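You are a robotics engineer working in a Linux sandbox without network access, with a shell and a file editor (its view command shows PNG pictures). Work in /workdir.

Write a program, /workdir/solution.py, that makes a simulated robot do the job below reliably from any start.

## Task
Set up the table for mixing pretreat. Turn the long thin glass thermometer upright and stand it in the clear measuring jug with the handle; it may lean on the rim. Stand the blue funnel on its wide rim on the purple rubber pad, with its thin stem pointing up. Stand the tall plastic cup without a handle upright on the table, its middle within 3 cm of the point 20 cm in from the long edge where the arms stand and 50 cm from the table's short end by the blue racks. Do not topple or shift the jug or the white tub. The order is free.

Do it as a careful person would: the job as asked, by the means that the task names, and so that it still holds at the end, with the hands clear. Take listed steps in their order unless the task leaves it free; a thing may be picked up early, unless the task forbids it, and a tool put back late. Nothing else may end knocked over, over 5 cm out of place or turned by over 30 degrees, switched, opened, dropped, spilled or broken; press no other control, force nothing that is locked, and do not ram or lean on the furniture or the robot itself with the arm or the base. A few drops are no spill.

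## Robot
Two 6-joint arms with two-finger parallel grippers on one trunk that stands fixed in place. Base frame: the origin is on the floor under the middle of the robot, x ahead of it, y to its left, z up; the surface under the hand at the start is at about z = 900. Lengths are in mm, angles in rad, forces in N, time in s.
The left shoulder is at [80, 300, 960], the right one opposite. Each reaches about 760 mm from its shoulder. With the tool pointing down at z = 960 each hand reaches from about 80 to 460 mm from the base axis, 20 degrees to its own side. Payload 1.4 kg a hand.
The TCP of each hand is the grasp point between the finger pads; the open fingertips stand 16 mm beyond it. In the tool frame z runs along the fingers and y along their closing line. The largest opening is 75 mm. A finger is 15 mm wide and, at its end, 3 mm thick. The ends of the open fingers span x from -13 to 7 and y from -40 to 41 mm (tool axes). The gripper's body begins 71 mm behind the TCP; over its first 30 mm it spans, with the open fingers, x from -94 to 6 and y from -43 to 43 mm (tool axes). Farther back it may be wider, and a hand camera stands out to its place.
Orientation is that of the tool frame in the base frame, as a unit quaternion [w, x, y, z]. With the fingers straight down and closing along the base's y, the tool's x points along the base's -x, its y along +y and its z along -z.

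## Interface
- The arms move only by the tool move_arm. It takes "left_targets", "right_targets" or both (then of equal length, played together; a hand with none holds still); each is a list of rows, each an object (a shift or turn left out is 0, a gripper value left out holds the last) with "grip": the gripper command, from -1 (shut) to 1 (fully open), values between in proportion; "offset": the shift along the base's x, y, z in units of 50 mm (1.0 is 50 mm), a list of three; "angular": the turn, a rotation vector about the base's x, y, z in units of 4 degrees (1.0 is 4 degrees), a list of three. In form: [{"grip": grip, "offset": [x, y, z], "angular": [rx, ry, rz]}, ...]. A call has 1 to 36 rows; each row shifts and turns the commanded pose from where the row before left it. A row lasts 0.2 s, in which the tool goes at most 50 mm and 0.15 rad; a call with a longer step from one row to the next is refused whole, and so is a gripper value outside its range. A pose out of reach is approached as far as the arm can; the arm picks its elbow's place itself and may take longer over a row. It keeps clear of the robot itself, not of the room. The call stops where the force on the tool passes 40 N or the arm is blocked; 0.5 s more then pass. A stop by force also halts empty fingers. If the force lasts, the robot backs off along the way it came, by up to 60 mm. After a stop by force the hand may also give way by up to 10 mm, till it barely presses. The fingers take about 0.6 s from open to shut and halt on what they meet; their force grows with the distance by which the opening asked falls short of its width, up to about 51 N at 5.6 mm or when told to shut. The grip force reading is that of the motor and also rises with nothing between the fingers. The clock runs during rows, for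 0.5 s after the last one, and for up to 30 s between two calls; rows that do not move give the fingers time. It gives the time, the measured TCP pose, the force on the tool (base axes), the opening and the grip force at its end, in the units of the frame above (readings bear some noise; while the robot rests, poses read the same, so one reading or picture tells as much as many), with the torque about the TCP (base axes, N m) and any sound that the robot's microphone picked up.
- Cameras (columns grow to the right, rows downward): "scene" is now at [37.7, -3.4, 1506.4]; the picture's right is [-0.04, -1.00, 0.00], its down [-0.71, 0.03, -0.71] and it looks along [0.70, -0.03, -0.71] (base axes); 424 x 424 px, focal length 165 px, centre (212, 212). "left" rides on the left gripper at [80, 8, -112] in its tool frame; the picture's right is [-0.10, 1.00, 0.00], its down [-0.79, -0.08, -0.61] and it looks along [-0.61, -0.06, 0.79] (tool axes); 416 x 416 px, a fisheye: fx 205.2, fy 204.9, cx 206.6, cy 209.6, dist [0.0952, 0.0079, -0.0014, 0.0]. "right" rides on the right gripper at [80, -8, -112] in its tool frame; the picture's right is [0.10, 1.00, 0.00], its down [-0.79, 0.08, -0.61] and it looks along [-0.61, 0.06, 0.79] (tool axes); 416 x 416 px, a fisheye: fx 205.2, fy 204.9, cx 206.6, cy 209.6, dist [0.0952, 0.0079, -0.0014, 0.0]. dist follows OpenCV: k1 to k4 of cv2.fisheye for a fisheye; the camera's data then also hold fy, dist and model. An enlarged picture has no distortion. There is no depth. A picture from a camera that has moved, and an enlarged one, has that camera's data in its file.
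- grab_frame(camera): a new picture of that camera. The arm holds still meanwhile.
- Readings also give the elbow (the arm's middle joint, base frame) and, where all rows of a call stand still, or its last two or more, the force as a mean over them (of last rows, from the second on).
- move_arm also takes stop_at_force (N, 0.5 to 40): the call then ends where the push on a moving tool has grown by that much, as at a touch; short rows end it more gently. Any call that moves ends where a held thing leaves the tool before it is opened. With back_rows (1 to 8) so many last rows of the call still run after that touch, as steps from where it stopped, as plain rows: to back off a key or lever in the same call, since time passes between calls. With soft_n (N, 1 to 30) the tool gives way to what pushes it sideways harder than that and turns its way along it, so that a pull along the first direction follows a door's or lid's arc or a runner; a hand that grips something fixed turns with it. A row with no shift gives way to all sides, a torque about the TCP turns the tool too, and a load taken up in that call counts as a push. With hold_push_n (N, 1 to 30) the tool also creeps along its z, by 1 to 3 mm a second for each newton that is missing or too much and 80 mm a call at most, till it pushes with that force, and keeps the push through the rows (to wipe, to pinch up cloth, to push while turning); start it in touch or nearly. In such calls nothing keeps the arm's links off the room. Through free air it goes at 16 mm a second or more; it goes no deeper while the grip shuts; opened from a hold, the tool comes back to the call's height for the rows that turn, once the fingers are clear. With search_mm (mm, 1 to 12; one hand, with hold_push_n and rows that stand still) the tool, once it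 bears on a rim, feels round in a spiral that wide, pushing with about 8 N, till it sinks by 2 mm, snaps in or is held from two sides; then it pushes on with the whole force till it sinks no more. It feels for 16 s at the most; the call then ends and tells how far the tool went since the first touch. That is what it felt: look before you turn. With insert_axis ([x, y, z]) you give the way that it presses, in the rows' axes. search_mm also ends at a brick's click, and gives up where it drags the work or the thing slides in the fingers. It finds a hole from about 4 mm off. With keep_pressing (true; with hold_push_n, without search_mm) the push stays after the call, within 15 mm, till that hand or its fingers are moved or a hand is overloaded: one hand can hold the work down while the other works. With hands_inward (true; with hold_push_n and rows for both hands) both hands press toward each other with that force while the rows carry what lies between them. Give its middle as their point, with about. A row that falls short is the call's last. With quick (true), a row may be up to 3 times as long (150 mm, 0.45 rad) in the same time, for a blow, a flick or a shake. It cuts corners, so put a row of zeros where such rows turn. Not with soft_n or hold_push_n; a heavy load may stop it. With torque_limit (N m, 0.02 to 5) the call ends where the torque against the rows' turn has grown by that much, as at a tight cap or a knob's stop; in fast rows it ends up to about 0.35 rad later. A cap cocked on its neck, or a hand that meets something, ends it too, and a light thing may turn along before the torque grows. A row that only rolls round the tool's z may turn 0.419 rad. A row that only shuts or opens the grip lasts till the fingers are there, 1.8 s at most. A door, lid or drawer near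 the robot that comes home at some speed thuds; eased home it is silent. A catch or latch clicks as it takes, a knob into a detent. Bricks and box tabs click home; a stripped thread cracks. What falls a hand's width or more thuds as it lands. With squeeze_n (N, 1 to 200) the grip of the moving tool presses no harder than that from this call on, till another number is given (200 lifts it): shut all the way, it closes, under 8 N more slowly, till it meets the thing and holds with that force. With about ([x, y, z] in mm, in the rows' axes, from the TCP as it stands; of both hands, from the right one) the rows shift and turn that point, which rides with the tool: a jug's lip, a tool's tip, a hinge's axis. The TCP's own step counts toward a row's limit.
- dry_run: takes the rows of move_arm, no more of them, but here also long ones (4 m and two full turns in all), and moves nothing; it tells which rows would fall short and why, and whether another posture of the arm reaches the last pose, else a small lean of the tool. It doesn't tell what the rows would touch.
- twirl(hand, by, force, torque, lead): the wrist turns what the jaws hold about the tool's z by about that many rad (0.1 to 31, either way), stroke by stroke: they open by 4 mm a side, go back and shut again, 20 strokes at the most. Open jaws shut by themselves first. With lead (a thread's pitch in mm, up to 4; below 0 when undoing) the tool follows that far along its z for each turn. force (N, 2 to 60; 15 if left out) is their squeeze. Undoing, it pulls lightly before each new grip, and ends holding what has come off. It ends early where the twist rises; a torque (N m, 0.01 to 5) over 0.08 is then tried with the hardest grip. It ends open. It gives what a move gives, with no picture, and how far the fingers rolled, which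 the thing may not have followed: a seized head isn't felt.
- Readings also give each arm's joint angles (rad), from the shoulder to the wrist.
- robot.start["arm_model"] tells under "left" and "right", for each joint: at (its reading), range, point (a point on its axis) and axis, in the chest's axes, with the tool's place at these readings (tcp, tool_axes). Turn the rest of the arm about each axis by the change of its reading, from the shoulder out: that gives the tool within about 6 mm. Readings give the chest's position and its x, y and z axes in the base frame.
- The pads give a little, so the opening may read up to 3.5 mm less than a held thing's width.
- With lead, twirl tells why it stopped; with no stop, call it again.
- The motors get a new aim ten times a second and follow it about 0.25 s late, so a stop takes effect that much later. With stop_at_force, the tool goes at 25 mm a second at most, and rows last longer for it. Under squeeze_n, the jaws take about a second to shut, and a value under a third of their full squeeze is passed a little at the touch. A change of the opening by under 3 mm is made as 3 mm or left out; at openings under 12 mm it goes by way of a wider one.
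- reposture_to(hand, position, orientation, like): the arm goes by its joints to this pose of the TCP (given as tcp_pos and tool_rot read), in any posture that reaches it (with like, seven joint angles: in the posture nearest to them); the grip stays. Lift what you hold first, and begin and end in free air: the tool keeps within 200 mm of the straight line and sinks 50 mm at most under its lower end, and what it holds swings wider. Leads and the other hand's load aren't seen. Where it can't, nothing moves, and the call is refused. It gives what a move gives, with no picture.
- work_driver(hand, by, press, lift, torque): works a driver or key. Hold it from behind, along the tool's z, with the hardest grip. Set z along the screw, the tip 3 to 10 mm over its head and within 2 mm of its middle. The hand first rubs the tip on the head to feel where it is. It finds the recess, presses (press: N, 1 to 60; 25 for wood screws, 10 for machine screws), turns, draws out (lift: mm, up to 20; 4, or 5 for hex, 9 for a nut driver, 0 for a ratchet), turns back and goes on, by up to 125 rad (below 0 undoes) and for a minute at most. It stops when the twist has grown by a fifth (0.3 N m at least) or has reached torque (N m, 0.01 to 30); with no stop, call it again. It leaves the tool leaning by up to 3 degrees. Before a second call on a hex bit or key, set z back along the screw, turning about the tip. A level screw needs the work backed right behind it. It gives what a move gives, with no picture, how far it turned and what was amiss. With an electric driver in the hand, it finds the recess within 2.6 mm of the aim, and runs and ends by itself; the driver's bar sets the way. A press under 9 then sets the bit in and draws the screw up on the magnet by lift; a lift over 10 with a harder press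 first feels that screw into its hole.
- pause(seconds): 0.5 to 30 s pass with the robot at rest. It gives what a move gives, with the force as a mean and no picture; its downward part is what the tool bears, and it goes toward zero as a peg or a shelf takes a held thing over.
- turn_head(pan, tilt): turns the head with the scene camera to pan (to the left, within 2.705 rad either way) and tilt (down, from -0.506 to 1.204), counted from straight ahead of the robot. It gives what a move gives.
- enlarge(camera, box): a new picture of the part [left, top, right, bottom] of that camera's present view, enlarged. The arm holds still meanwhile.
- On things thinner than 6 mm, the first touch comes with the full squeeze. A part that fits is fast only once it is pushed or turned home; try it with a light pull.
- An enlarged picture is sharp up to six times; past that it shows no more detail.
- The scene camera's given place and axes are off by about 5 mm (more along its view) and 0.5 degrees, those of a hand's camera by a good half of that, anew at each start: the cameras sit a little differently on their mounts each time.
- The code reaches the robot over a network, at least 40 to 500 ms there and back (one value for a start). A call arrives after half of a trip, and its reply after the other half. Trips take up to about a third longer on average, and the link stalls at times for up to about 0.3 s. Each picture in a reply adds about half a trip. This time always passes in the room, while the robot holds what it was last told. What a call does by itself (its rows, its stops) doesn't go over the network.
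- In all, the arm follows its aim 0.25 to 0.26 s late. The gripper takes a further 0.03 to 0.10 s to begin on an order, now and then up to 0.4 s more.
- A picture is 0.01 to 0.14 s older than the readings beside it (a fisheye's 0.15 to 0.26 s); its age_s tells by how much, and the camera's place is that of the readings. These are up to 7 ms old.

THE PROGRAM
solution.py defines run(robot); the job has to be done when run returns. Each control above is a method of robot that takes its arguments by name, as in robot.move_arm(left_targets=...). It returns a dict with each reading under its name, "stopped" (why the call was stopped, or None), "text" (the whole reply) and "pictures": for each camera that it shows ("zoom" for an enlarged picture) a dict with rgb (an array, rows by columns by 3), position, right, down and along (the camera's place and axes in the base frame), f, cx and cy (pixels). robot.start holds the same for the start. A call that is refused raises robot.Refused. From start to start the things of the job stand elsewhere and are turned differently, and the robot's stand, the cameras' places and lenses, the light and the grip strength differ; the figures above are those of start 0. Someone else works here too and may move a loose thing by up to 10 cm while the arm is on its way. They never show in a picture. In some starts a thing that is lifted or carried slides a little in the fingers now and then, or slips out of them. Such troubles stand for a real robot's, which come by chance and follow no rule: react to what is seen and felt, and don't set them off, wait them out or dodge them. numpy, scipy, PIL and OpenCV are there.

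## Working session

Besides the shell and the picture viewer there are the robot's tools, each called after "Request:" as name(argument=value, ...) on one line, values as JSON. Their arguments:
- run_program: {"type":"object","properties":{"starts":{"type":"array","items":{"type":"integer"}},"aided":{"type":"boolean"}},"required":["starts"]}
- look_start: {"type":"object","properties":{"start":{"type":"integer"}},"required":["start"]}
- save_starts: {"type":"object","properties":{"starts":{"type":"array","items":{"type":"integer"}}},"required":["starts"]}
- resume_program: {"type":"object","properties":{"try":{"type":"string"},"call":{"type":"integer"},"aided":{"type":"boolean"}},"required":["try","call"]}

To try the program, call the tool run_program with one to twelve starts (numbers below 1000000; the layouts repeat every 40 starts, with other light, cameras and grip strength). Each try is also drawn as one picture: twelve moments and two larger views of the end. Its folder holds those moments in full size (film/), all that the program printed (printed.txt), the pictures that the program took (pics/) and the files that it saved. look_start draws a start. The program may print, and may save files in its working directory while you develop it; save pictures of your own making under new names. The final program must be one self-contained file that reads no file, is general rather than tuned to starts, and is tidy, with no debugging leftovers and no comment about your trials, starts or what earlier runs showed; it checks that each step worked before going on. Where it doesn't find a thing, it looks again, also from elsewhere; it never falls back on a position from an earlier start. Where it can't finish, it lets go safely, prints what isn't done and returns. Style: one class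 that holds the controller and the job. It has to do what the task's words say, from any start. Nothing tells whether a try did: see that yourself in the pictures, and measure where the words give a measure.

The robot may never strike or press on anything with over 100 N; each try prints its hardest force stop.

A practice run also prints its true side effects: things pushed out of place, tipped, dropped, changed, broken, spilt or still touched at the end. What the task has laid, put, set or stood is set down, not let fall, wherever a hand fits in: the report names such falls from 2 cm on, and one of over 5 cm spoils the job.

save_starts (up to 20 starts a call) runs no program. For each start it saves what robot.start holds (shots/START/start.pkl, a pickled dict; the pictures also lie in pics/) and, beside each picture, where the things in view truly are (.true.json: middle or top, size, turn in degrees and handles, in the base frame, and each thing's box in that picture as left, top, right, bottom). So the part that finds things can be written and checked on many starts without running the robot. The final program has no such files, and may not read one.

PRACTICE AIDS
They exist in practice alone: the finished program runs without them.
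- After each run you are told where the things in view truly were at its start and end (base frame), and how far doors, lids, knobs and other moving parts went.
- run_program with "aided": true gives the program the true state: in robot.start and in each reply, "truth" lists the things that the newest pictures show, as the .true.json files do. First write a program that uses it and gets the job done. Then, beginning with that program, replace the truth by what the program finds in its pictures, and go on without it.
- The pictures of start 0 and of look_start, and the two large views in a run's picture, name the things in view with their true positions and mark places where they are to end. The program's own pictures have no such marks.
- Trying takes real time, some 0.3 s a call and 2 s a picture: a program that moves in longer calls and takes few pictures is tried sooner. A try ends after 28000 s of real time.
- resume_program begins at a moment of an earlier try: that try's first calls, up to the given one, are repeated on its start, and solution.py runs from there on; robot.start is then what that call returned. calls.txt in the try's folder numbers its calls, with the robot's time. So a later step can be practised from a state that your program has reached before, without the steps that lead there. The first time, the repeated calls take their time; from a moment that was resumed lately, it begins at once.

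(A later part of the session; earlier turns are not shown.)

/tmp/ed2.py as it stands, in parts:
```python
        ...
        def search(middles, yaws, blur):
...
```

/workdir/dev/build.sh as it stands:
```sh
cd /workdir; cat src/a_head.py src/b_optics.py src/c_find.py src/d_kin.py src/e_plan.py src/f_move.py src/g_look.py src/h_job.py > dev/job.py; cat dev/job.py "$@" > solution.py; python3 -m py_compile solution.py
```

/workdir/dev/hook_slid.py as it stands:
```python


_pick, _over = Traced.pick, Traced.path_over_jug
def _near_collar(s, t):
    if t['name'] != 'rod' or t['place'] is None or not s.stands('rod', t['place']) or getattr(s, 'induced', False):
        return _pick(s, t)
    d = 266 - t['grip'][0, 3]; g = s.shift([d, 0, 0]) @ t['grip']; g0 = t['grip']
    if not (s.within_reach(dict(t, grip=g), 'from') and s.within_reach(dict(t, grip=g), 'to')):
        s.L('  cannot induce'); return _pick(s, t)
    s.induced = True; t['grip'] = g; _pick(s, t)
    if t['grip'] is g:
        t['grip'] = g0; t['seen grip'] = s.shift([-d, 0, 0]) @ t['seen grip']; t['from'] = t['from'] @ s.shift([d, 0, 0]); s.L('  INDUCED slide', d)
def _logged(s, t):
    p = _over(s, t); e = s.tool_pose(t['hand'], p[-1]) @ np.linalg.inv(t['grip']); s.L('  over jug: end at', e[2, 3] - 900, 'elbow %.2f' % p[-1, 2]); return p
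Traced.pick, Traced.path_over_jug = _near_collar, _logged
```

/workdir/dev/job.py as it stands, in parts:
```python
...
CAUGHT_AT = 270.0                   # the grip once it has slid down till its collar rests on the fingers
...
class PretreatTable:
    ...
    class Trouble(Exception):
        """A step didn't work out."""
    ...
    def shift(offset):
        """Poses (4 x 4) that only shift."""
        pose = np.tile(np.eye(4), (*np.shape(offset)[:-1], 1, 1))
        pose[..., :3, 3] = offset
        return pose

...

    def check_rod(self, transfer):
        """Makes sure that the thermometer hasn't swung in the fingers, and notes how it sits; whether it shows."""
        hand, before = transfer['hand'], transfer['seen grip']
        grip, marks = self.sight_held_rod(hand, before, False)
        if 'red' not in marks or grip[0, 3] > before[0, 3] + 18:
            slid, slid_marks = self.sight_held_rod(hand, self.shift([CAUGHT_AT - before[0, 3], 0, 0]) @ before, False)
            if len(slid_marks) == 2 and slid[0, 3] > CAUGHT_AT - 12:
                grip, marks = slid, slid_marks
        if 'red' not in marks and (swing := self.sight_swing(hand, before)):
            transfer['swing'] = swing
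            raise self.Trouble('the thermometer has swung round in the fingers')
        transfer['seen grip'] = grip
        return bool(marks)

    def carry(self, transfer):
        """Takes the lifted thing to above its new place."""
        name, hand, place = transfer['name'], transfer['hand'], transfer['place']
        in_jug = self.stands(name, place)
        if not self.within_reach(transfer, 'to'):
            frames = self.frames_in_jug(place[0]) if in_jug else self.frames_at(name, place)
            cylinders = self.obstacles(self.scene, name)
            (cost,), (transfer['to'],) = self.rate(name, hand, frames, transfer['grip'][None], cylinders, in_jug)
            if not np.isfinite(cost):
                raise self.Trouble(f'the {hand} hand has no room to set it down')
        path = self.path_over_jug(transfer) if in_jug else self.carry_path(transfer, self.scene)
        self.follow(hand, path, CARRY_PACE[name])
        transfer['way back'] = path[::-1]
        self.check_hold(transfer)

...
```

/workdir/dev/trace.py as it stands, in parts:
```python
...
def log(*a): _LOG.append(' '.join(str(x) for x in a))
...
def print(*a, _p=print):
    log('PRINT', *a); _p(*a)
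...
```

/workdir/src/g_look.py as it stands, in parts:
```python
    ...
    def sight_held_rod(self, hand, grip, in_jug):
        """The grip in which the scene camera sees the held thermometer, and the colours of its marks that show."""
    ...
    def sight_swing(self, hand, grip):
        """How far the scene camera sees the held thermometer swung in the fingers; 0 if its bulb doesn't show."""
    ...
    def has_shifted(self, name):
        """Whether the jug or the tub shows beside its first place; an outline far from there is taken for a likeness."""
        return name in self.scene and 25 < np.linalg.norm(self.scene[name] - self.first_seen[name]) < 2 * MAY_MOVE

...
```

```bash
cd /workdir && cp clean_091.py solution.py; for d in runs/095_*; do echo == $d; awk '/INDUCED|cannot induce/{p=1} p' $d/log.txt | cut -c1-230; done
```

```text
== runs/095_start1
#93 182s   INDUCED slide 36.0
#93 182s   over jug: end at 229.0 elbow 1.14
#96 194s   jug at [ 560.6 -312.7] [-0.7  0.5] TRUE [575.0, -323.0, 972.0] y-55.0 t0 z[900.0, 1045.0]
#97 194s   rod [-8.8  2.1  2.8] [ 9.9 -7.4] ['red'] end-jug [-43.1  33.4 216.9] way [  9.2 -13.3] mid [ 531.3 -299.2 1264.9] TRUE [559.0, -309.0, 1225.0
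#99 198s     settle [ 527.9 -313.9 1323.3] err [-0.2 -0.7 -0.1] calls 2
#100 198s   rod [ 1.8 -0.3 -0.6] [-3.4  2. ] ['red'] end-jug [ 14.2  -8.2 192.6] way [-15.5   3. ] mid [ 551.6 -316.4 1240.7] TRUE [581.0, -327.0, 1204.0
#101 200s     settle [ 527.3 -313.5 1322.1] err [ 0.4 -0.1 -2.8] calls 1
#102 200s   rod [-0.3  0.1  0.1] [ 0.7 -0.3] ['red'] end-jug [ -4.    0.6 185.4] way [-7.7 -0.3] mid [ 545.  -312.6 1234.9] TRUE [573.0, -323.0, 1197.0
#104 206s     settle [ 513.4 -313.6 1159.3] err [-1.   0.9  9.3] calls 2
#107 217s     touch True [ 513.4 -313.6 1141.3] err [-4.6 -0.3 20. ] calls 3
#109 219s   rod [-0.6  7.2  7.5] [-0.1  0.1] ['yellow'] end-jug [4.8 5.1 2.6] way [-20.3   0.8] mid [ 535.  -306.5 1049.4] TRUE [566.0, -322.0, 1045.0
#112 223s     settle [ 507.4 -320.8 1179.4] err [-0.5 -0.3 -1.2] calls 2
#115 226s     settle [ 507.4 -320.8 1169.4] err [0.1 1.5 2.3] calls 3
#126 238s SURVEY {'pad': [482, 288, 912, -10, 99, 0], 'funnel': [490, 287, 912], 'cup': [601, -109, 900], 'jug': [570, -316, 900], 'tub': [949, 20, 900], 'rod': [570, -316, 900, -54, 8, 84]} ['cup', 'funnel', 'rod']
PRINT The table is set.
== runs/095_start20
#51 91s   cannot induce
#54 103s   sight [ 0.4 -2.   2.  -0.8  1.6  0.8] [-0.7 -0.3] [] [67.] tcp moves [0.8 0.4 0.7] TRUE [470.0, -44.0, 905.0] y115.0 t0 z[900.0, 911.0]
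#55 105s     settle [437.2   0.7 956.4] err [-1.7  0.4  1.3] calls 1
#56 105s   sight [ 0.4 -1.9  1.8 -0.6  1.6  0.7] [-0.5  2.1] ['yellow'] [65.] tcp moves [-0.  -0.2 -0.4] TRUE [470.0, -44.0, 905.0] y115.0 t0 z[900.0, 911.0]
#57 107s     settle [444.5   9.  930.4] err [-1.6 -0.2  1. ] calls 1
#59 111s     touch True [444.5   9.  916.4] err [-1.4 -0.2  9.3] calls 2
#60 111s   sight [ 0.3  0.  -0.2  1.1  1.   1.3] [-1.3 -5.5] ['yellow'] [60.] tcp moves [0.5 1.2 2.4] TRUE [470.0, -44.0, 905.0] y115.0 t0 z[900.0, 911.0]
#61 115s   shut w 10.1 19.5
#63 118s     settle [433.8  -3.9 946.4] err [-0.6 -0.5 -0.1] calls 2
#63 118s   over jug: end at 253.99999999999955 elbow 1.19
#66 131s   jug at [ 515.5 -445.3] [-0.4  0.3] TRUE [505.0, -457.0, 972.0] y-134.0 t0 z[900.0, 1045.0]
#67 131s   rod [ 0.1  0.1 -0.1] [-0.4 -0.3] ['red'] end-jug [  2.2   1.4 247. ] way [-9.7  0.2] mid [ 503.3 -443.6 1296.3] TRUE [502.0, -445.0, 1295.0
#68 137s     settle [ 470.7 -440.8 1134.3] err [-0.   1.8 -1.3] calls 1
#71 142s     touch True [ 470.7 -440.8 1116.3] err [ 0.6 -0.1 -3.4] calls 3
#73 143s   rod [-0.5  2.   2.4] [-1.   0.6] ['pale red', 'yellow'] end-jug [-5.9 -2.7  3.8] way [-13.9   2.4] mid [ 488.8 -444.4 1052.3] TRUE [488.0, -446.0, 1053.0
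#77 147s     settle [ 451.3 -443.3 1124.7] err [ 0.2 -0.2 -2.3] calls 3
#78 149s     settle [ 451.3 -443.3 1114.7] err [ 0.3 -0.2 -0.7] calls 1
#89 159s SURVEY {'pad': [430, 205, 912, 37, 93, 0], 'funnel': [431, 210, 912], 'cup': [714, 122, 900], 'jug': [516, -446, 900], 'tub': [877, 48, 900], 'rod': [516, -446, 900, -14, 2, 99]} ['funnel', 'rod']
#89 159s MAKE cup left cost 1.7 tilt 26 [ -0.1 -47.1 138.2] to [ 549.5 -147.8  900. ]
#92 169s   sight [ 0.3 -0.7  1.6 -1.5 -0.4 -0.3] [5.5 0.1] [79. 25. 73.] tcp moves [  5.2  -0.8 -13.7] TRUE [714.0, 119.0, 970.0] y-5.0 t0 z[900.0, 1040.0]
#95 173s     settle [ 682.    90.7 1072.3] err [  2.4   1.7 -10. ] calls 3
#96 173s   sight [ 0.3 -0.6  1.6 -1.6 -0.5 -0.3] [0.7 0. ] [71.  0. 56.] tcp moves [ 0.7  0.1 -0.3] TRUE [714.0, 119.0, 970.0] y-5.0 t0 z[900.0, 1040.0]
#96 173s   REVISE 12 2 cost 3.4
#99 177s   sight [ 0.2 -0.7  1.7 -1.9  0.2 -0.2] [-0.1  2.1] [76. 97. 68.] tcp moves [-0.2 -2.8  1. ] TRUE [714.0, 119.0, 970.0] y-5.0 t0 z[900.0, 1040.0]
#100 180s     settle [ 711.8  173.3 1073.1] err [-2.3 -1.3  0.7] calls 1
#101 180s   sight [ 0.2 -0.8  1.7 -1.9  0.2 -0.2] [ 1.1 -0.3] [76. 95. 64.] tcp moves [-0.1  0.1  0.1] TRUE [714.0, 119.0, 970.0] y-5.0 t0 z[900.0, 1040.0]
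#106 186s     settle [ 725.8  171.4 1039.9] err [ 0.  -1.4 -2.2] calls 5
#107 189s   shut w 4.0 24.5
#109 192s     settle [ 714.1  173.7 1069.9] err [-0.3  1.2  4.1] calls 2
#110 192s   held [ 4  1  9  1 -3 48] [-6  2  8 -6 -3 40] True foot [713.3 123.5 947.7] tilt 3 w 3.2 TRUE [711.0, 120.0, 1004.0] y1.0 t3 z[930.0, 1078.0]
#112 201s   held [  5  -1 -14  -1   0  55] [  5  -1 -14  -1   0  54] True foot [ 545.9 -146.5  928.1] tilt 2 w 3.2 TRUE [539.0, -145.0, 995.0] y-29.0 t2 z[923.0, 1068.0]
#113 204s     settle [ 569.3 -105.1 1056.3] err [-0.1  1.4 -0.2] calls 1
#115 207s     touch True [ 569.3 -105.1 1042.3] err [ 3.6 -1.4  3.1] calls 2
#119 212s     settle [ 562.1  -98.4 1079.2] err [0.  0.8 3.6] calls 2
#125 220s SURVEY {'pad': [430, 205, 912, 37, 93, 0], 'funnel': [431, 210, 912], 'cup': [546, -151, 900], 'jug': [516, -446, 900], 'tub': [889, 46, 900], 'rod': [516, -446, 900, -14, 2, 99]} ['cup', 'funnel', 'rod']
PRINT The table is set.
== runs/095_start24
#144 294s   cannot induce
#147 306s   sight [-0.   2.7 -2.7  3.   0.7 -0.2] [-1.7  1.7] ['yellow'] [51.] tcp moves [ 1.1 -1.6 -0.3] TRUE [463.0, -270.0, 905.0] y89.0 t0 z[900.0, 911.0]
#149 310s     settle [ 455.6 -218.8  956.5] err [ 0.8 -1.1 -2. ] calls 2
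#150 310s   sight [-0.   2.8 -2.8  3.1  0.8 -0.3] [-1.1  2.3] ['yellow'] [55.] tcp moves [ 0.2 -0.1 -0.2] TRUE [463.0, -270.0, 905.0] y89.0 t0 z[900.0, 911.0]
#151 313s     settle [ 464.3 -214.5  930.5] err [ 0.6 -1.7  1.1] calls 1
#154 318s     touch True [ 464.3 -214.5  916.5] err [ 1.5 -0.5 -4.7] calls 3
#155 318s   sight [ 0.   1.1 -1.2  1.6  1.2  0.6] [-0.2  0. ] [] [54.] tcp moves [-0.7 -0.1 -0. ] TRUE [463.0, -270.0, 905.0] y89.0 t0 z[900.0, 911.0]
#156 322s   shut w 9.8 25.5
#157 324s     settle [ 452.4 -217.   946.5] err [-0.9 -1.5 -3.1] calls 1
#157 324s   over jug: end at 230.0 elbow 0.70
#160 336s   jug at [ 650.4 -332.2] [-1.2  0.6] TRUE [662.0, -335.0, 972.0] y-20.0 t0 z[900.0, 1045.0]
#161 336s   rod [-7.6  6.8 -2.2] [0.6 1.8] ['red', 'yellow'] end-jug [  1.5   4.7 211.7] way [-3.3  8.6] mid [ 646.9 -314.6 1261. ] TRUE [646.0, -313.0, 1264.0
#162 342s     settle [ 612.4 -315.  1135.6] err [-0.5  0.9 -0.6] calls 1
#165 348s     touch True [ 612.4 -315.  1117.6] err [-0.5 -0.  -6.4] calls 3
#167 349s   rod [ 0.1 -2.3  1.4] [ 0.3 -0.1] ['pale red', 'yellow'] end-jug [-9.2  8.2  4. ] way [-8.2  6.9] mid [ 628.9 -313.6 1053.1] TRUE [629.0, -313.0, 1053.0
#170 354s     settle [ 599.  -297.9 1122.9] err [-0.3 -0.1 -0.9] calls 2
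#171 355s     settle [ 599.  -297.9 1112.9] err [ 1.2 -0.1 -1.4] calls 1
#182 368s SURVEY {'pad': [616, 321, 912, -50, 87, 0], 'funnel': [617, 313, 912], 'cup': [617, -9, 900], 'jug': [652, -333, 900], 'tub': [877, -23, 900], 'rod': [652, -333, 900, -14, 10, 98]} ['cup', 'funnel', 'rod']
PRINT The table is set.
== runs/095_start4
#37 74s   INDUCED slide 61.0
#37 74s   over jug: end at 254.0 elbow 1.38
#40 84s   jug at [ 431.5 -302.6] [-0.1  0.1] TRUE [418.0, -301.0, 972.0] y174.0 t0 z[900.0, 1045.0]
#41 84s   rod [0. 0. 0.] [0. 0.] [] end-jug [ -2.5   2.9 254.2] way [-7. -7.] mid [ 418.6 -310.2 1303.5] TRUE [425.0, -300.0, 1235.0
#42 84s   rod [-5.4  6.6 -2.2] [0.7 0.1] ['red', 'yellow'] end-jug [  2.9  14.  185.5] way [-5.7 -7.2] mid [ 425.8 -299.3 1234.8] TRUE [425.0, -300.0, 1235.0
#43 86s     settle [ 397.5 -325.6 1361.6] err [-2.4  0.6  0.6] calls 1
#44 86s   rod [ 0.6  0.1 -0.2] [-0.2 -0.1] ['red', 'yellow'] end-jug [ -1.7   0.9 190.3] way [-7.  -6.9] mid [ 419.3 -311.9 1239.6] TRUE [418.0, -313.0, 1240.0
#45 91s     settle [ 387.4 -335.6 1198.1] err [-1.   0.5 -1.4] calls 1
#48 95s     touch True [ 387.4 -335.6 1180.1] err [-0.8  0.8 -3. ] calls 3
#50 96s   rod [-0.  -2.9  0.9] [-0.5 -0.1] ['pale red', 'yellow'] end-jug [ -0.5 -12.1   3.9] way [-11.   -6.3] mid [ 414.5 -324.1 1052.7] TRUE [416.0, -324.0, 1053.0
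#54 100s     settle [ 374.1 -348.  1189.2] err [-0.5  1.9  2.6] calls 3
#56 102s     settle [ 374.1 -348.  1179.2] err [-0.4  0.7 -0.1] calls 2
#67 114s SURVEY {'pad': [547, 223, 912, 24, 97, 0], 'funnel': [714, 70, 900], 'cup': [716, 353, 900], 'jug': [432, -303, 900], 'tub': [800, 221, 900], 'rod': [432, -303, 900, -12, 0, 99]} ['rod']
#67 114s MAKE cup left cost 1.0 tilt 26 [ -0.1  47.1 138.2] to [498.4  -2.  900. ]
#70 122s   sight [ 0.3  0.5 -0.6  1.6 -0.  -2.4] [ 1.6 -0.2] [ 75. 100.  45.] tcp moves [ 1.9  0.5 -6. ] TRUE [717.0, 353.0, 970.0] y-21.0 t0 z[900.0, 1040.0]
#72 126s     settle [ 697.3  397.5 1072.3] err [1.6 0.5 1.7] calls 2
#73 126s   sight [ 0.3  0.6 -0.8  1.7 -0.1 -2.4] [-1.   0.6] [80. 98. 18.] tcp moves [ 0.2  0.4 -0.7] TRUE [717.0, 353.0, 970.0] y-21.0 t0 z[900.0, 1040.0]
#76 130s     settle [ 708.8  399.8 1038.2] err [0.1 0.3 0. ] calls 3
#77 133s   shut w 4.2 22.7
#79 135s     settle [ 696.9  398.  1068.2] err [ 0.2  0.8 -1.5] calls 2
#80 135s   held [ 5  2  0  1  0 66] [ 5  2  0  1  0 66] True foot [708.5 353.9 928.6] tilt 1 w 4.2 TRUE [709.0, 353.0, 998.0] y-17.0 t1 z[927.0, 1069.0]
#83 147s   held [ 2 -2  0  0  0 53] [ 4 -2 -1 -2  0 47] True foot [491.8   0.8 928.5] tilt 0 w 4.2 TRUE [489.0, 8.0, 996.0] y-52.0 t1 z[925.0, 1066.0]
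#84 149s     settle [ 512.5   43.7 1052.7] err [-1.3  0.3 -0.3] calls 1
#86 153s     touch True [ 512.5   43.7 1038.7] err [ 2.2 -1.4  3.3] calls 2
#89 157s     settle [ 502.5   48.2 1075.4] err [ 0.3  0.3 -3.2] calls 1
#95 163s SURVEY {'pad': [547, 223, 912, 24, 97, 0], 'funnel': [714, 71, 900], 'cup': [501, 0, 900], 'jug': [431, -303, 900], 'tub': [800, 221, 900], 'rod': [431, -303, 900, -12, 0, 99]} ['cup', 'rod']
#95 163s MAKE funnel left cost 0.5 tilt 22 [ -1.9   0.  106.7] to [547.  223.4 912. ]
#98 173s   sight [ 0.2  0.7 -0.7  1.4 -0.3 -1.9] [ 2.3 -0.7] [92.  0. 78.] tcp moves [ 3.1  0.  -7.1] TRUE [724.0, 66.0, 962.0] y-31.0 t0 z[900.0, 1025.0]
#99 176s     settle [ 678.3   83.7 1028.5] err [-1.   0.9 -0.2] calls 1
#100 176s   sight [ 0.2  0.8 -0.7  1.4 -0.3 -1.8] [-0.4  0.2] [87.  0. 74.] tcp moves [ 0.3  0.  -0.2] TRUE [724.0, 66.0, 962.0] y-31.0 t0 z[900.0, 1025.0]
#102 179s     settle [ 714.5   70.6 1006.7] err [ 0.4 -0.2  0.6] calls 2
#103 183s   shut w 16.0 16.3
#106 187s     settle [ 697.5   76.6 1051.7] err [-0.6 -0.1  0.7] calls 3
#107 187s   held [-2 -1  3 -2  0 90] True foot [699.2  74.8 948.6] tilt 2 w 15.7 TRUE [706.0, 72.0, 1010.0] y-31.0 t0 z[947.0, 1073.0]
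#109 191s   held [-2  1  0 -1  0 87] True foot [527.2 223.8 957.5] tilt 1 w 15.7 TRUE [533.0, 219.0, 1018.0] y-22.0 t0 z[956.0, 1081.0]
#111 194s     settle [ 548.8  223.2 1030. ] err [ 0.4  0.1 -1.7] calls 2
#113 198s     touch True [ 548.8  223.2 1016. ] err [0.8 0.2 0.8] calls 2
#116 202s     settle [ 511.4  229.5 1039. ] err [-0.4 -0.3 -0.5] calls 1
#122 208s SURVEY {'pad': [547, 223, 912, 24, 97, 0], 'funnel': [546, 221, 912], 'cup': [501, 0, 900], 'jug': [432, -303, 900], 'tub': [800, 221, 900], 'rod': [432, -303, 900, -12, 0, 99]} ['cup', 'funnel', 'rod']
PRINT The table is set.
== runs/095_start6198
```

```bash
cd /workdir && python3 - <<'E'
def sub(f,a,b):
    s=open(f).read(); assert s.count(a)==1,(f,a,s.count(a)); open(f,'w').write(s.replace(a,b))
s=open('src/h_job.py').read()
a=s.index('    def check_rod'); b=s.index('    def carry(')
s=s[:a]+'''    def check_rod(self, transfer):
        """Makes sure that the thermometer hasn't swung in the fingers, and notes how it sits; whether it shows.

        If its bulb isn't where the grip puts it, it may have slid down to its collar.
        """
        hand, before = transfer['hand'], transfer['seen grip']
        sights = []
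        for guess in (before, self.shift([CAUGHT_AT - before[0, 3], 0, 0]) @ before):
            grip, marks = self.sight_held_rod(hand, guess, False)
            sights.append((grip, marks))
            if 'red' in marks and np.linalg.norm((np.linalg.inv(grip) - np.linalg.inv(guess))[:3, 3]) < 26:
                break
        else:
            grip, marks = sights[0]
        if 'red' not in marks and (swing := self.sight_swing(hand, before)):
            transfer['swing'] = swing
            raise self.Trouble('the thermometer has swung round in the fingers')
        transfer['seen grip'] = grip
        return bool(marks)

'''+s[b:]
open('src/h_job.py','w').write(s)
sub('src/g_look.py','''        """Whether the jug or the tub shows beside its first place; an outline far from there is taken for a likeness."""
''','''        """Whether the jug or the tub shows beside its first place; an outline far from there counts as a likeness."""
''')
E
python3 - <<'E'
import glob,re,numpy as np
D=[]
for f in sorted(glob.glob('/workdir/runs/0[2-8]*/log.txt')):
    L=open(f).read().split('\n'); at=None
    for i,l in enumerate(L):
        if 'MAKE rod' in l:
            m=re.search(r'tilt -?\d+ \[\s*([-\d.]+)',l); at=float(m.group(1)) if m else None
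        if (' jug at' in l or ' cup at' in l or ' funnel at' in l) and i+1<len(L) and 'end-jug' in L[i+1] and "'red'" in L[i+1] and at:
            v=[np.array(x.split(),float) for x in re.findall(r'\[([-\d.\s]+)\]',L[i+1])]
            a,b=np.radians(v[1]); D.append((np.linalg.norm(v[0]+[0,-at*b,at*a]),f.split('/')[3],l.split()[2],at))
D.sort(); print(len(D),np.percentile([d[0] for d in D],[50,75,90,95,99])); print(D[-10:])
E
sh dev/build.sh dev/trace.py dev/hook_slid.py; awk 'length>120' dev/job.py
```

```text
10 [ 9.64787974 11.72551138 12.86022957 14.59273922 15.97874694]
[(np.float64(2.453161902671886), '066_start0', 'jug', 255.0), (np.float64(7.091092559062596), '066_start20', 'jug', 230.0), (np.float64(8.926922117611463), '066_start17', 'jug', 205.0), (np.float64(9.130805275485965), '080_start6095', 'jug', 255.0), (np.float64(9.461027627359776), '088_start6137', 'cup', 205.0), (np.float64(9.83473185979084), '066_start17', 'cup', 261.7), (np.float64(10.622412432013121), '066_start3', 'jug', 255.0), (np.float64(12.09321102402259), '087_start6137', 'jug', 226.6), (np.float64(12.475227425511665), '088_start6137', 'jug', 205.0), (np.float64(16.32524887269647), '066_start17', 'cup', 261.7)]
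```

```bash
cd /workdir && python3 - <<'E'
s=open('src/h_job.py').read()
a=s.index('    def check_rod'); b=s.index('    def carry(')
s=s[:a]+'''    def check_rod(self, transfer):
        """Makes sure that the thermometer hasn't swung in the fingers, and notes how it sits; whether it shows.

        If its bulb isn't where the grip puts it, it may have slid down to its collar.
        """
        def bears_out(guess, grip, marks):
            return 'red' in marks and np.linalg.norm((np.linalg.inv(grip) - np.linalg.inv(guess))[:3, 3]) < 28

        hand, before = transfer['hand'], transfer['seen grip']
        grip, marks = self.sight_held_rod(hand, before, False)
        if not bears_out(before, grip, marks):
            caught = self.shift([CAUGHT_AT - before[0, 3], 0, 0]) @ before
            second_look = self.sight_held_rod(hand, caught, False)
            if bears_out(caught, *second_look):
                grip, marks = second_look
        if 'red' not in marks and (swing := self.sight_swing(hand, before)):
            transfer['swing'] = swing
            raise self.Trouble('the thermometer has swung round in the fingers')
        transfer['seen grip'] = grip
        return bool(marks)

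'''+s[b:]
open('src/h_job.py','w').write(s)
E
python3 - <<'E'
import glob,re,numpy as np
D=[]
for f in sorted(glob.glob('/workdir/runs/0[2-8]*/log.txt')):
    L=open(f).read().split('\n'); at=None
    for i,l in enumerate(L):
        if 'MAKE rod' in l:
            m=re.search(r'tilt -?\d+ \[\s*([-\d.]+)',l); at=float(m.group(1)) if m else None
        if (' jug at' in l or ' cup at' in l or ' funnel at' in l) and i+1<len(L) and 'end-jug' in L[i+1] and at:
            v=[np.array(x.split(),float) for x in re.findall(r'\[([-\d.\s]+)\]',L[i+1])]
            a,b=np.radians(v[1]); D.append((round(float(np.linalg.norm(v[0]+[0,-at*b,at*a]))),f.split('/')[3],l.split()[2],at))
D.sort(); print(len(D),np.percentile([d[0] for d in D],[50,75,90,95,99])); print(D[-10:])
E
sh dev/build.sh dev/trace.py dev/hook_slid.py; awk 'length>120' dev/job.py
```

```text
169 [11.   14.   19.   25.6  39.92]
[(25, '027_start7', 'jug', 257.9), (26, '021_start23', 'jug', 205.0), (26, '027_start6', 'jug', 257.9), (26, '033_start63', 'jug', 205.0), (27, '039_start86', 'jug', 232.9), (33, '050_start4026', 'jug', 257.9), (33, '065_start0', 'jug', 226.6), (38, '029_start36', 'jug', 205.0), (44, '026_start20', 'jug', 205.0), (51, '066_start0', 'jug', 226.6)]
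```

Request:
run_program(starts=[1,7,10,12,35])

```text
start 1: the program ran to its end; ended at 307 s after 163 calls; force stops 0; side effects: none; picture: runs/096_start1/film.png
truly, at the start (base frame, mm): lab thermometer middle [433.0, -57.0, 905.0], turned -91.0 degrees; measuring jug middle [575.0, -323.0, 972.0], turned -55.0 degrees; funnel middle [743.0, 10.0, 962.0], turned 103.0 degrees; rubber pad middle [491.0, 287.0, 906.0], turned -82.0 degrees; plastic cup middle [678.0, 287.0, 970.0], turned 92.0 degrees; white table far end top [780.0, -120.0, 900.0], turned 0.0 degrees; white ink tub middle [951.0, 19.0, 954.0], turned 156.0 degrees
truly, at the end (base frame, mm): lab thermometer middle [515.0, -312.0, 1053.0], turned -179.0 degrees; measuring jug middle [575.0, -323.0, 972.0], turned -55.0 degrees; funnel middle [487.0, 291.0, 974.0], turned 132.0 degrees; rubber pad middle [491.0, 287.0, 906.0], turned -82.0 degrees; plastic cup middle [603.0, -106.0, 970.0], turned 55.0 degrees; white table far end top [780.0, -120.0, 900.0], turned 0.0 degrees; white ink tub middle [951.0, 19.0, 954.0], turned 156.0 degrees
Moving the rod: the right hand does not see the rod where it was
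The table is set.

start 7: the program ran to its end; ended at 294 s after 153 calls; force stops 0; side effects: none; picture: runs/096_start7/film.png
truly, at the start (base frame, mm): lab thermometer middle [446.0, 36.0, 905.0], turned 100.0 degrees; measuring jug middle [455.0, -291.0, 972.0], turned 15.0 degrees; funnel middle [656.0, -71.0, 962.0], turned 132.0 degrees; rubber pad middle [453.0, 295.0, 906.0], turned -178.0 degrees; plastic cup middle [612.0, 260.0, 970.0], turned -65.0 degrees; white table far end top [730.0, 30.0, 900.0], turned 0.0 degrees; white ink tub middle [846.0, 202.0, 954.0], turned -139.0 degrees; sleeve hoop middle [477.0, -554.0, 989.0], turned -16.0 degrees; sleeve hoop middle [493.0, -560.0, 974.0], turned 0.0 degrees; bar clamp middle [372.0, -754.0, 791.0], turned 0.0 degrees; clamp jaw middle [309.0, -754.0, 774.0], slid to 0.5 (shut 0.0, open -105.0); clamp trigger middle [237.0, -754.0, 691.0], turned to -0.0 degrees (shut 0.0, open 24.0); sleeve platen middle [523.0, -759.0, 941.0], turned 0.0 degrees
truly, at the end (base frame, mm): lab thermometer middle [399.0, -306.0, 1023.0], turned -165.0 degrees; measuring jug middle [455.0, -291.0, 972.0], turned 15.0 degrees; funnel middle [441.0, 293.0, 974.0], turned 165.0 degrees; rubber pad middle [453.0, 295.0, 906.0], turned -179.0 degrees; plastic cup middle [547.0, 46.0, 970.0], turned -97.0 degrees; white table far end top [730.0, 30.0, 900.0], turned 0.0 degrees; white ink tub middle [846.0, 202.0, 954.0], turned -139.0 degrees; bar clamp middle [372.0, -754.0, 791.0], turned 0.0 degrees; sleeve hoop middle [477.0, -554.0, 989.0], turned -16.0 degrees
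truly, parts that move: clamp jaw slides from 0 (shut) to -105 (open) mm: 0.5 at the start, 0.5 to 0.5 on the way, 0.5 at the end; clamp trigger turns from 0 (shut) to 24 (open) degrees: -0 at the start, -0 to -0 on the way, -0 at the end
Moving the rod: the right hand does not see the rod where it was
The table is set.

start 10: the program ran to its end; ended at 258 s after 127 calls; force stops 0; side effects: none; picture: runs/096_start10/film.png
truly, at the start (base frame, mm): lab thermometer middle [523.0, -5.0, 905.0], turned -102.0 degrees; measuring jug middle [549.0, -348.0, 972.0], turned 50.0 degrees; funnel middle [680.0, 41.0, 962.0], turned -13.0 degrees; rubber pad middle [542.0, 270.0, 906.0], turned 46.0 degrees; plastic cup middle [697.0, 187.0, 970.0], turned -107.0 degrees; white table far end top [830.0, -70.0, 900.0], turned 0.0 degrees; white ink tub middle [955.0, 176.0, 954.0], turned 102.0 degrees
truly, at the end (base frame, mm): lab thermometer middle [501.0, -324.0, 1053.0], turned 133.0 degrees; measuring jug middle [549.0, -348.0, 972.0], turned 50.0 degrees; funnel middle [553.0, 267.0, 974.0], turned 7.0 degrees; rubber pad middle [542.0, 270.0, 906.0], turned 46.0 degrees; plastic cup middle [648.0, -56.0, 970.0], turned -138.0 degrees; white ink tub middle [955.0, 176.0, 954.0], turned 102.0 degrees
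The table is set.

start 12: the program ran to its end; ended at 311 s after 155 calls; force stops 0; side effects: none; picture: runs/096_start12/film.png
truly, at the start (base frame, mm): lab thermometer middle [422.0, -136.0, 905.0], turned -40.0 degrees; measuring jug middle [415.0, -332.0, 972.0], turned -178.0 degrees; funnel middle [721.0, -90.0, 962.0], turned -22.0 degrees; rubber pad middle [381.0, 121.0, 906.0], turned 3.0 degrees; plastic cup middle [620.0, 261.0, 970.0], turned -94.0 degrees; white table far end top [680.0, -20.0, 900.0], turned 0.0 degrees; white ink tub middle [815.0, 134.0, 954.0], turned -163.0 degrees; sleeve hoop middle [427.0, -604.0, 989.0], turned -16.0 degrees; sleeve hoop middle [443.0, -610.0, 974.0], turned 0.0 degrees; bar clamp middle [322.0, -804.0, 791.0], turned 0.0 degrees; sleeve platen middle [473.0, -809.0, 941.0], turned 0.0 degrees
truly, at the end (base frame, mm): lab thermometer middle [394.0, -370.0, 1053.0], turned -126.0 degrees; measuring jug middle [415.0, -332.0, 972.0], turned -178.0 degrees; funnel middle [388.0, 126.0, 974.0], turned 12.0 degrees; rubber pad middle [381.0, 121.0, 906.0], turned 3.0 degrees; plastic cup middle [500.0, -15.0, 970.0], turned -130.0 degrees; white ink tub middle [815.0, 134.0, 954.0], turned -163.0 degrees; sleeve hoop middle [427.0, -604.0, 989.0], turned -16.0 degrees; bar clamp middle [322.0, -804.0, 791.0], turned 0.0 degrees; sleeve hoop middle [443.0, -610.0, 974.0], turned 0.0 degrees
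Moving the rod: the right hand does not see the rod where it was
The table is set.

start 35: the program ran to its end; ended at 318 s after 174 calls; force stops 0; side effects: none; picture: runs/096_start35/film.png
truly, at the start (base frame, mm): lab thermometer middle [586.0, -98.0, 905.0], turned 108.0 degrees; measuring jug middle [412.0, -348.0, 972.0], turned 172.0 degrees; funnel middle [737.0, -86.0, 962.0], turned 168.0 degrees; rubber pad middle [565.0, 282.0, 906.0], turned 166.0 degrees; plastic cup middle [726.0, 118.0, 970.0], turned 87.0 degrees; white table far end top [680.0, -120.0, 900.0], turned 0.0 degrees; white ink tub middle [902.0, -142.0, 954.0], turned 30.0 degrees; sleeve hoop middle [427.0, -704.0, 989.0], turned -16.0 degrees; sleeve hoop middle [443.0, -710.0, 974.0], turned 0.0 degrees
truly, at the end (base frame, mm): lab thermometer middle [386.0, -318.0, 1053.0], turned 151.0 degrees; measuring jug middle [412.0, -348.0, 972.0], turned 172.0 degrees; funnel middle [551.0, 266.0, 974.0], turned -136.0 degrees; rubber pad middle [565.0, 282.0, 906.0], turned 166.0 degrees; plastic cup middle [500.0, -107.0, 970.0], turned 63.0 degrees; white ink tub middle [902.0, -142.0, 954.0], turned 30.0 degrees; sleeve hoop middle [427.0, -704.0, 989.0], turned -16.0 degrees; sleeve hoop middle [443.0, -710.0, 974.0], turned 0.0 degrees
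The table is set.
```

```bash
cd /workdir && cp clean_091.py solution.py; for d in runs/096_*; do echo == $d; grep -E "INDUCED|cannot induce|over jug|end-jug|swing|PRINT" $d/log.txt | cut -c1-200; done; for r in 050_start4026 029_start36 026_start20; do echo == $r; grep -E "MAKE rod|end-jug" runs/$r/log.txt | cut -c1-200; done
```

```text
== runs/096_start1
PRINT Moving the rod: the right hand does not see the rod where it was
#136 261s   over jug: end at 253.99999999999955 elbow 1.13
#140 272s   rod [-9.2  1.6  0.5] [0.9 0.7] ['red', 'yellow'] end-jug [ -3.8   0.2 238.9] way [-6.5  0.7] mid [ 546.8 -311.3 1288.5] 
#147 287s   rod [ 0.3 -1.1 -3.3] [ 0.5 -0.3] ['pale red', 'yellow'] end-jug [-5.3 -0.2  4.5] way [-11.6  -0.7] mid [ 537.5 -313.7 1053.5] 
PRINT The table is set.
== runs/096_start10
#85 173s   cannot induce
#99 207s   over jug: end at 210.10211871101023 elbow 0.64
#103 219s   rod [-8.6  8.  -3.6] [-0.   0.9] ['red', 'yellow'] end-jug [  2.    6.9 201.3] way [-6.2  7.7] mid [ 533.8 -337.4 1250.5] 
#106 223s   rod [-1.6  0.1  0.3] [ 0.1 -0. ] ['red', 'yellow'] end-jug [  0.8  -0.5 186. ] way [-6.8  6.9] mid [ 531.7 -346.1 1235.3] 
#113 237s   rod [ 0.2 -1.7  1.7] [ 1.1 -0.2] ['pale red', 'yellow'] end-jug [-7.1  7.6  3.7] way [-7.9  6.6] mid [ 522.  -338.4 1052.9] 
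PRINT The table is set.
== runs/096_start12
PRINT Moving the rod: the right hand does not see the rod where it was
#129 272s   over jug: end at 226.10211871101 elbow 0.85
#133 284s   rod [ 0.3 -0.2 -0. ] [-0.  1.] ['red'] end-jug [ -1.1  -3.3 226.9] way [-6.1 -5. ] mid [ 415.9 -348.3 1276.5] 
#140 295s   rod [-0.1 -2.1  1.3] [-0.7 -0.3] ['pale red', 'yellow'] end-jug [ -3.4 -12.1   3.9] way [-10.1  -6.4] mid [ 407.5 -359.2 1052.9] 
PRINT The table is set.
== runs/096_start35
#113 223s   INDUCED slide 58.10211871101018
#113 223s   over jug: end at 251.10211871101023 elbow 0.92
#117 235s   rod [-7.3  2.1  2.7] [ 9.4 -7.2] ['red'] end-jug [-37.6  28.5 240.9] way [ 9.1 -5.6] mid [ 400.3 -332.3 1290. ] 
#118 235s   rod [ 1.1 -0.4 -0.3] [-1.8  2.8] ['red'] end-jug [ 11.5 -16.9 192.7] way [-10.2  11.7] mid [ 420.4 -351.7 1240.9] 
#121 238s   rod [ 0.1 -0.  -0. ] [-0.1  0.2] ['red'] end-jug [  0.7  -1.  191.3] way [-7.4  7.1] mid [ 413.7 -342.7 1240.5] 
#130 252s   rod [ 0.1 -3.8  5. ] [-0.5 -1.8] ['pale red', 'yellow'] end-jug [ 2.8 10.2  3.5] way [-12.9   4.6] mid [ 407.6 -335.3 1052.1] 
PRINT The table is set.
== runs/096_start7
PRINT Moving the rod: the right hand does not see the rod where it was
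#129 254s   over jug: end at 251.10211871101023 elbow 0.97
#133 266s   rod [-7.5  2.6 -0.8] [-1.2  0.4] ['red', 'yellow'] end-jug [  3.2   1.4 246.3] way [-11.9   0.9] mid [ 429.2 -289.5 1295.2] 
#139 277s   rod [-0.2  1.2  1.5] [-0.6 -0. ] ['pale red', 'yellow'] end-jug [-8.   1.   3.9] way [-12.6   0.2] mid [ 416.9 -291.  1052.7] 
PRINT The table is set.
== 050_start4026
#263 518s MAKE rod left cost 1.5 tilt 62 [211.7  -0.   12.7] to [ 694.8 -119.4  905.    -0.9    0.5    0. ]
#288 561s MAKE rod right cost 2.7 tilt 75 [232.9   1.7  12.4] to [ 502.7 -324.6  900.     0.     0.     1. ]
#301 588s MAKE rod left cost 2.9 tilt 50 [240.   -0.   11.9] to [ 694.9 -179.4  905.    -0.9    0.5    0. ]
#331 638s MAKE rod right cost 2.6 tilt 77 [257.9   0.   12.6] to [ 502.7 -324.7  900.     0.     0.     1. ]
#353 680s MAKE rod right cost 2.6 tilt 75 [207.9   1.7  12.4] to [ 502.7 -324.6  900.     0.     0.     1. ]
#376 720s MAKE rod right cost 2.1 tilt 77 [232.9   0.   12.6] to [ 502.7 -324.7  900.     0.     0.     1. ]
#399 762s MAKE rod left cost 3.3 tilt 50 [265.   -0.   11.9] to [ 754.9 -179.2  905.    -0.9    0.5    0. ]
#427 809s MAKE rod right cost 6.3 tilt 75 [257.9   1.7  12.4] to [ 502.7 -324.7  900.     0.     0.     1. ]
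#447 850s   rod [ -9.3  14.7 -10. ] [-4.4  0.7] 2 end-jug [ 27.9  12.9 181.3] way [-13.7  -5.3] mid [ 509.7 -319.5 1229.6] 
#450 853s   rod [-0.6 -0.6  0.7] [-0.1 -0.1] 2 end-jug [ -2.5  -0.9 188.6] way [-13.7  -4.8] mid [ 479.4 -332.5 1237. ] 
#452 854s   rod [ 1.2 -0.8  0.4] [-0.1  0.1] 2 end-jug [ -0.4  -0.  187.8] way [-13.2  -4.9] mid [ 482.2 -331.8 1236.3] 
#458 864s   rod [0.1 2.8 3.2] [ 1.8 -0.4] 2 end-jug [-8.5 -6.9  3.3] way [-7.5 -6.9] mid [ 482.7 -341.5 1052.6] 
== 029_start36
#50 93s MAKE rod right cost 3.7 tilt 82 [205.   -1.6  11.4] to [ 527.2 -382.2  900.     0.     0.     1. ]
#65 131s   rod [ 4.1 -6.7  1. ] [-10.8  -1.4] 2 end-jug [ 34.5  -9.1 198.4] way [-27.4  11.7] mid [ 520.1 -373.4 1241.6] TRUE [515.0, -371.0, 1245.0
#68 135s   rod [-1.2  2.6 -0.7] [0.6 0.5] 2 end-jug [ -3.8   1.  189.2] way [-8.  10.4] mid [ 510.8 -365.2 1237.9] TRUE [505.0, -365.0, 1241.0
#70 139s   rod [-1.9 -2.3  2.2] [-0.6 -0.5] 2 end-jug [-12.1   4.3  40.8] way [-9.5 10. ] mid [ 500.3 -362.6 1089.4] TRUE [497.0, -362.0, 1093.0
== 026_start20
#49 86s MAKE rod right cost 3.1 tilt 82 [205.    1.6  11.4] to [ 515.8 -445.6  900.     0.     0.     1. ]
#64 120s   rod [ 0.   1.4 -2.3] [-11.6   2. ] 2 end-jug [ 43.5  -5.8 192.6] way [-28.7  13. ] mid [ 515.9 -431.6 1234.9] TRUE [515.0, -434.0, 1235.0
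#66 122s   rod [ 0.2 -0.5  0.3] [-0.1  0.5] 2 end-jug [  0.3   0.6 187.6] way [-9.7  9.8] mid [ 501.3 -430.1 1236.2] TRUE [501.0, -434.0, 1236.0
#68 127s   rod [ 0.5 -1.   0.3] [-0.2  0. ] 2 end-jug [-9.8  7.8 42.8] way [-9.   9.3] mid [ 492.1 -423.6 1091.5] TRUE [492.0, -426.0, 1091.0
```

```bash
cd /workdir && sh dev/build.sh && cp solution.py clean_097.py && rm -rf src_bak_097 && cp -r src src_bak_097 && diff clean_091.py clean_097.py; python3 -m pyflakes solution.py 2>&1 | head; grep -nE "open\(|truth|pickle" solution.py
```

```text
37a38
> CAUGHT_AT = 270.0                   # the grip once it has slid down till its collar rests on the fingers
99c100
<         self.scene, self.last_seen = {}, {}                         # the things' places, now and at earlier looks
---
>         self.scene, self.last_seen, self.first_seen = {}, {}, {}    # the things' places, now and at earlier looks
997a999,1018
>     def path_over_jug(self, transfer):
>         """Joint angles from the lifted thermometer to above the jug, or None.
> 
>         Near the jug they rise, as far as the arm allows, so that it clears the rim even if it slides to its collar.
>         """
>         hand, grip, path = transfer['hand'], transfer['grip'], self.carry_path(transfer, self.scene)
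>         if path is None:
>             return None
>         poses, cylinders, load = self.tool_pose(hand, path), self.obstacles(self.scene, 'rod'), self.load('rod', grip)
>         distances = np.linalg.norm(((poses @ np.linalg.inv(grip))[:, :3, 3] - self.scene['jug'])[:, :2], axis=1)
>         shares = np.maximum.accumulate(np.interp(distances, (110, 210), (1, 0)))
>         shares = np.minimum(shares, np.linspace(0, 4, len(path)))
>         least_bend = np.minimum(path[:, 2] - 0.01, CALM_ELBOW + 0.04 + max(self.play[hand][2], 0))
>         for rise in np.arange(CAUGHT_AT - grip[0, 3], 5, -8):
>             raised = self.joints_for(hand, self.shift(np.outer(rise * shares, UP)) @ poses)
>             raised[shares == 0] = path[shares == 0]
>             if (raised[:, 2] > least_bend).all() and self.clearest(hand, [raised], cylinders, 10, load) is not None:
>                 return raised
>         return path
> 
1590a1612
>                 self.first_seen.setdefault(name, place)
1634a1657,1660
>     def has_shifted(self, name):
>         """Whether the jug or the tub shows beside its first place; an outline far from there counts as a likeness."""
>         return name in self.scene and 25 < np.linalg.norm(self.scene[name] - self.first_seen[name]) < 2 * MAY_MOVE
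> 
1758,1761c1784,1798
<         """Makes sure that the thermometer hasn't swung in the fingers, and notes how it sits; whether it shows."""
<         hand = transfer['hand']
<         grip, marks = self.sight_held_rod(hand, transfer['seen grip'], False)
<         if 'red' not in marks and (swing := self.sight_swing(hand, transfer['seen grip'])):
---
>         """Makes sure that the thermometer hasn't swung in the fingers, and notes how it sits; whether it shows.
> 
>         If its bulb isn't where the grip puts it, it may have slid down to its collar.
>         """
>         def bears_out(guess, grip, marks):
>             return 'red' in marks and np.linalg.norm((np.linalg.inv(grip) - np.linalg.inv(guess))[:3, 3]) < 28
> 
>         hand, before = transfer['hand'], transfer['seen grip']
>         grip, marks = self.sight_held_rod(hand, before, False)
>         if not bears_out(before, grip, marks):
>             caught = self.shift([CAUGHT_AT - before[0, 3], 0, 0]) @ before
>             second_look = self.sight_held_rod(hand, caught, False)
>             if bears_out(caught, *second_look):
>                 grip, marks = second_look
>         if 'red' not in marks and (swing := self.sight_swing(hand, before)):
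1769a1807
>         in_jug = self.stands(name, place)
1771d1808
<             in_jug = self.stands(name, place)
1777c1814
<         path = self.carry_path(transfer, self.scene)
---
>         path = self.path_over_jug(transfer) if in_jug else self.carry_path(transfer, self.scene)
2022a2060
>         undone += [f'the {name} is no longer where it stood' for name in ('jug', 'tub') if self.has_shifted(name)]
python3.13: No module named pyflakes
```

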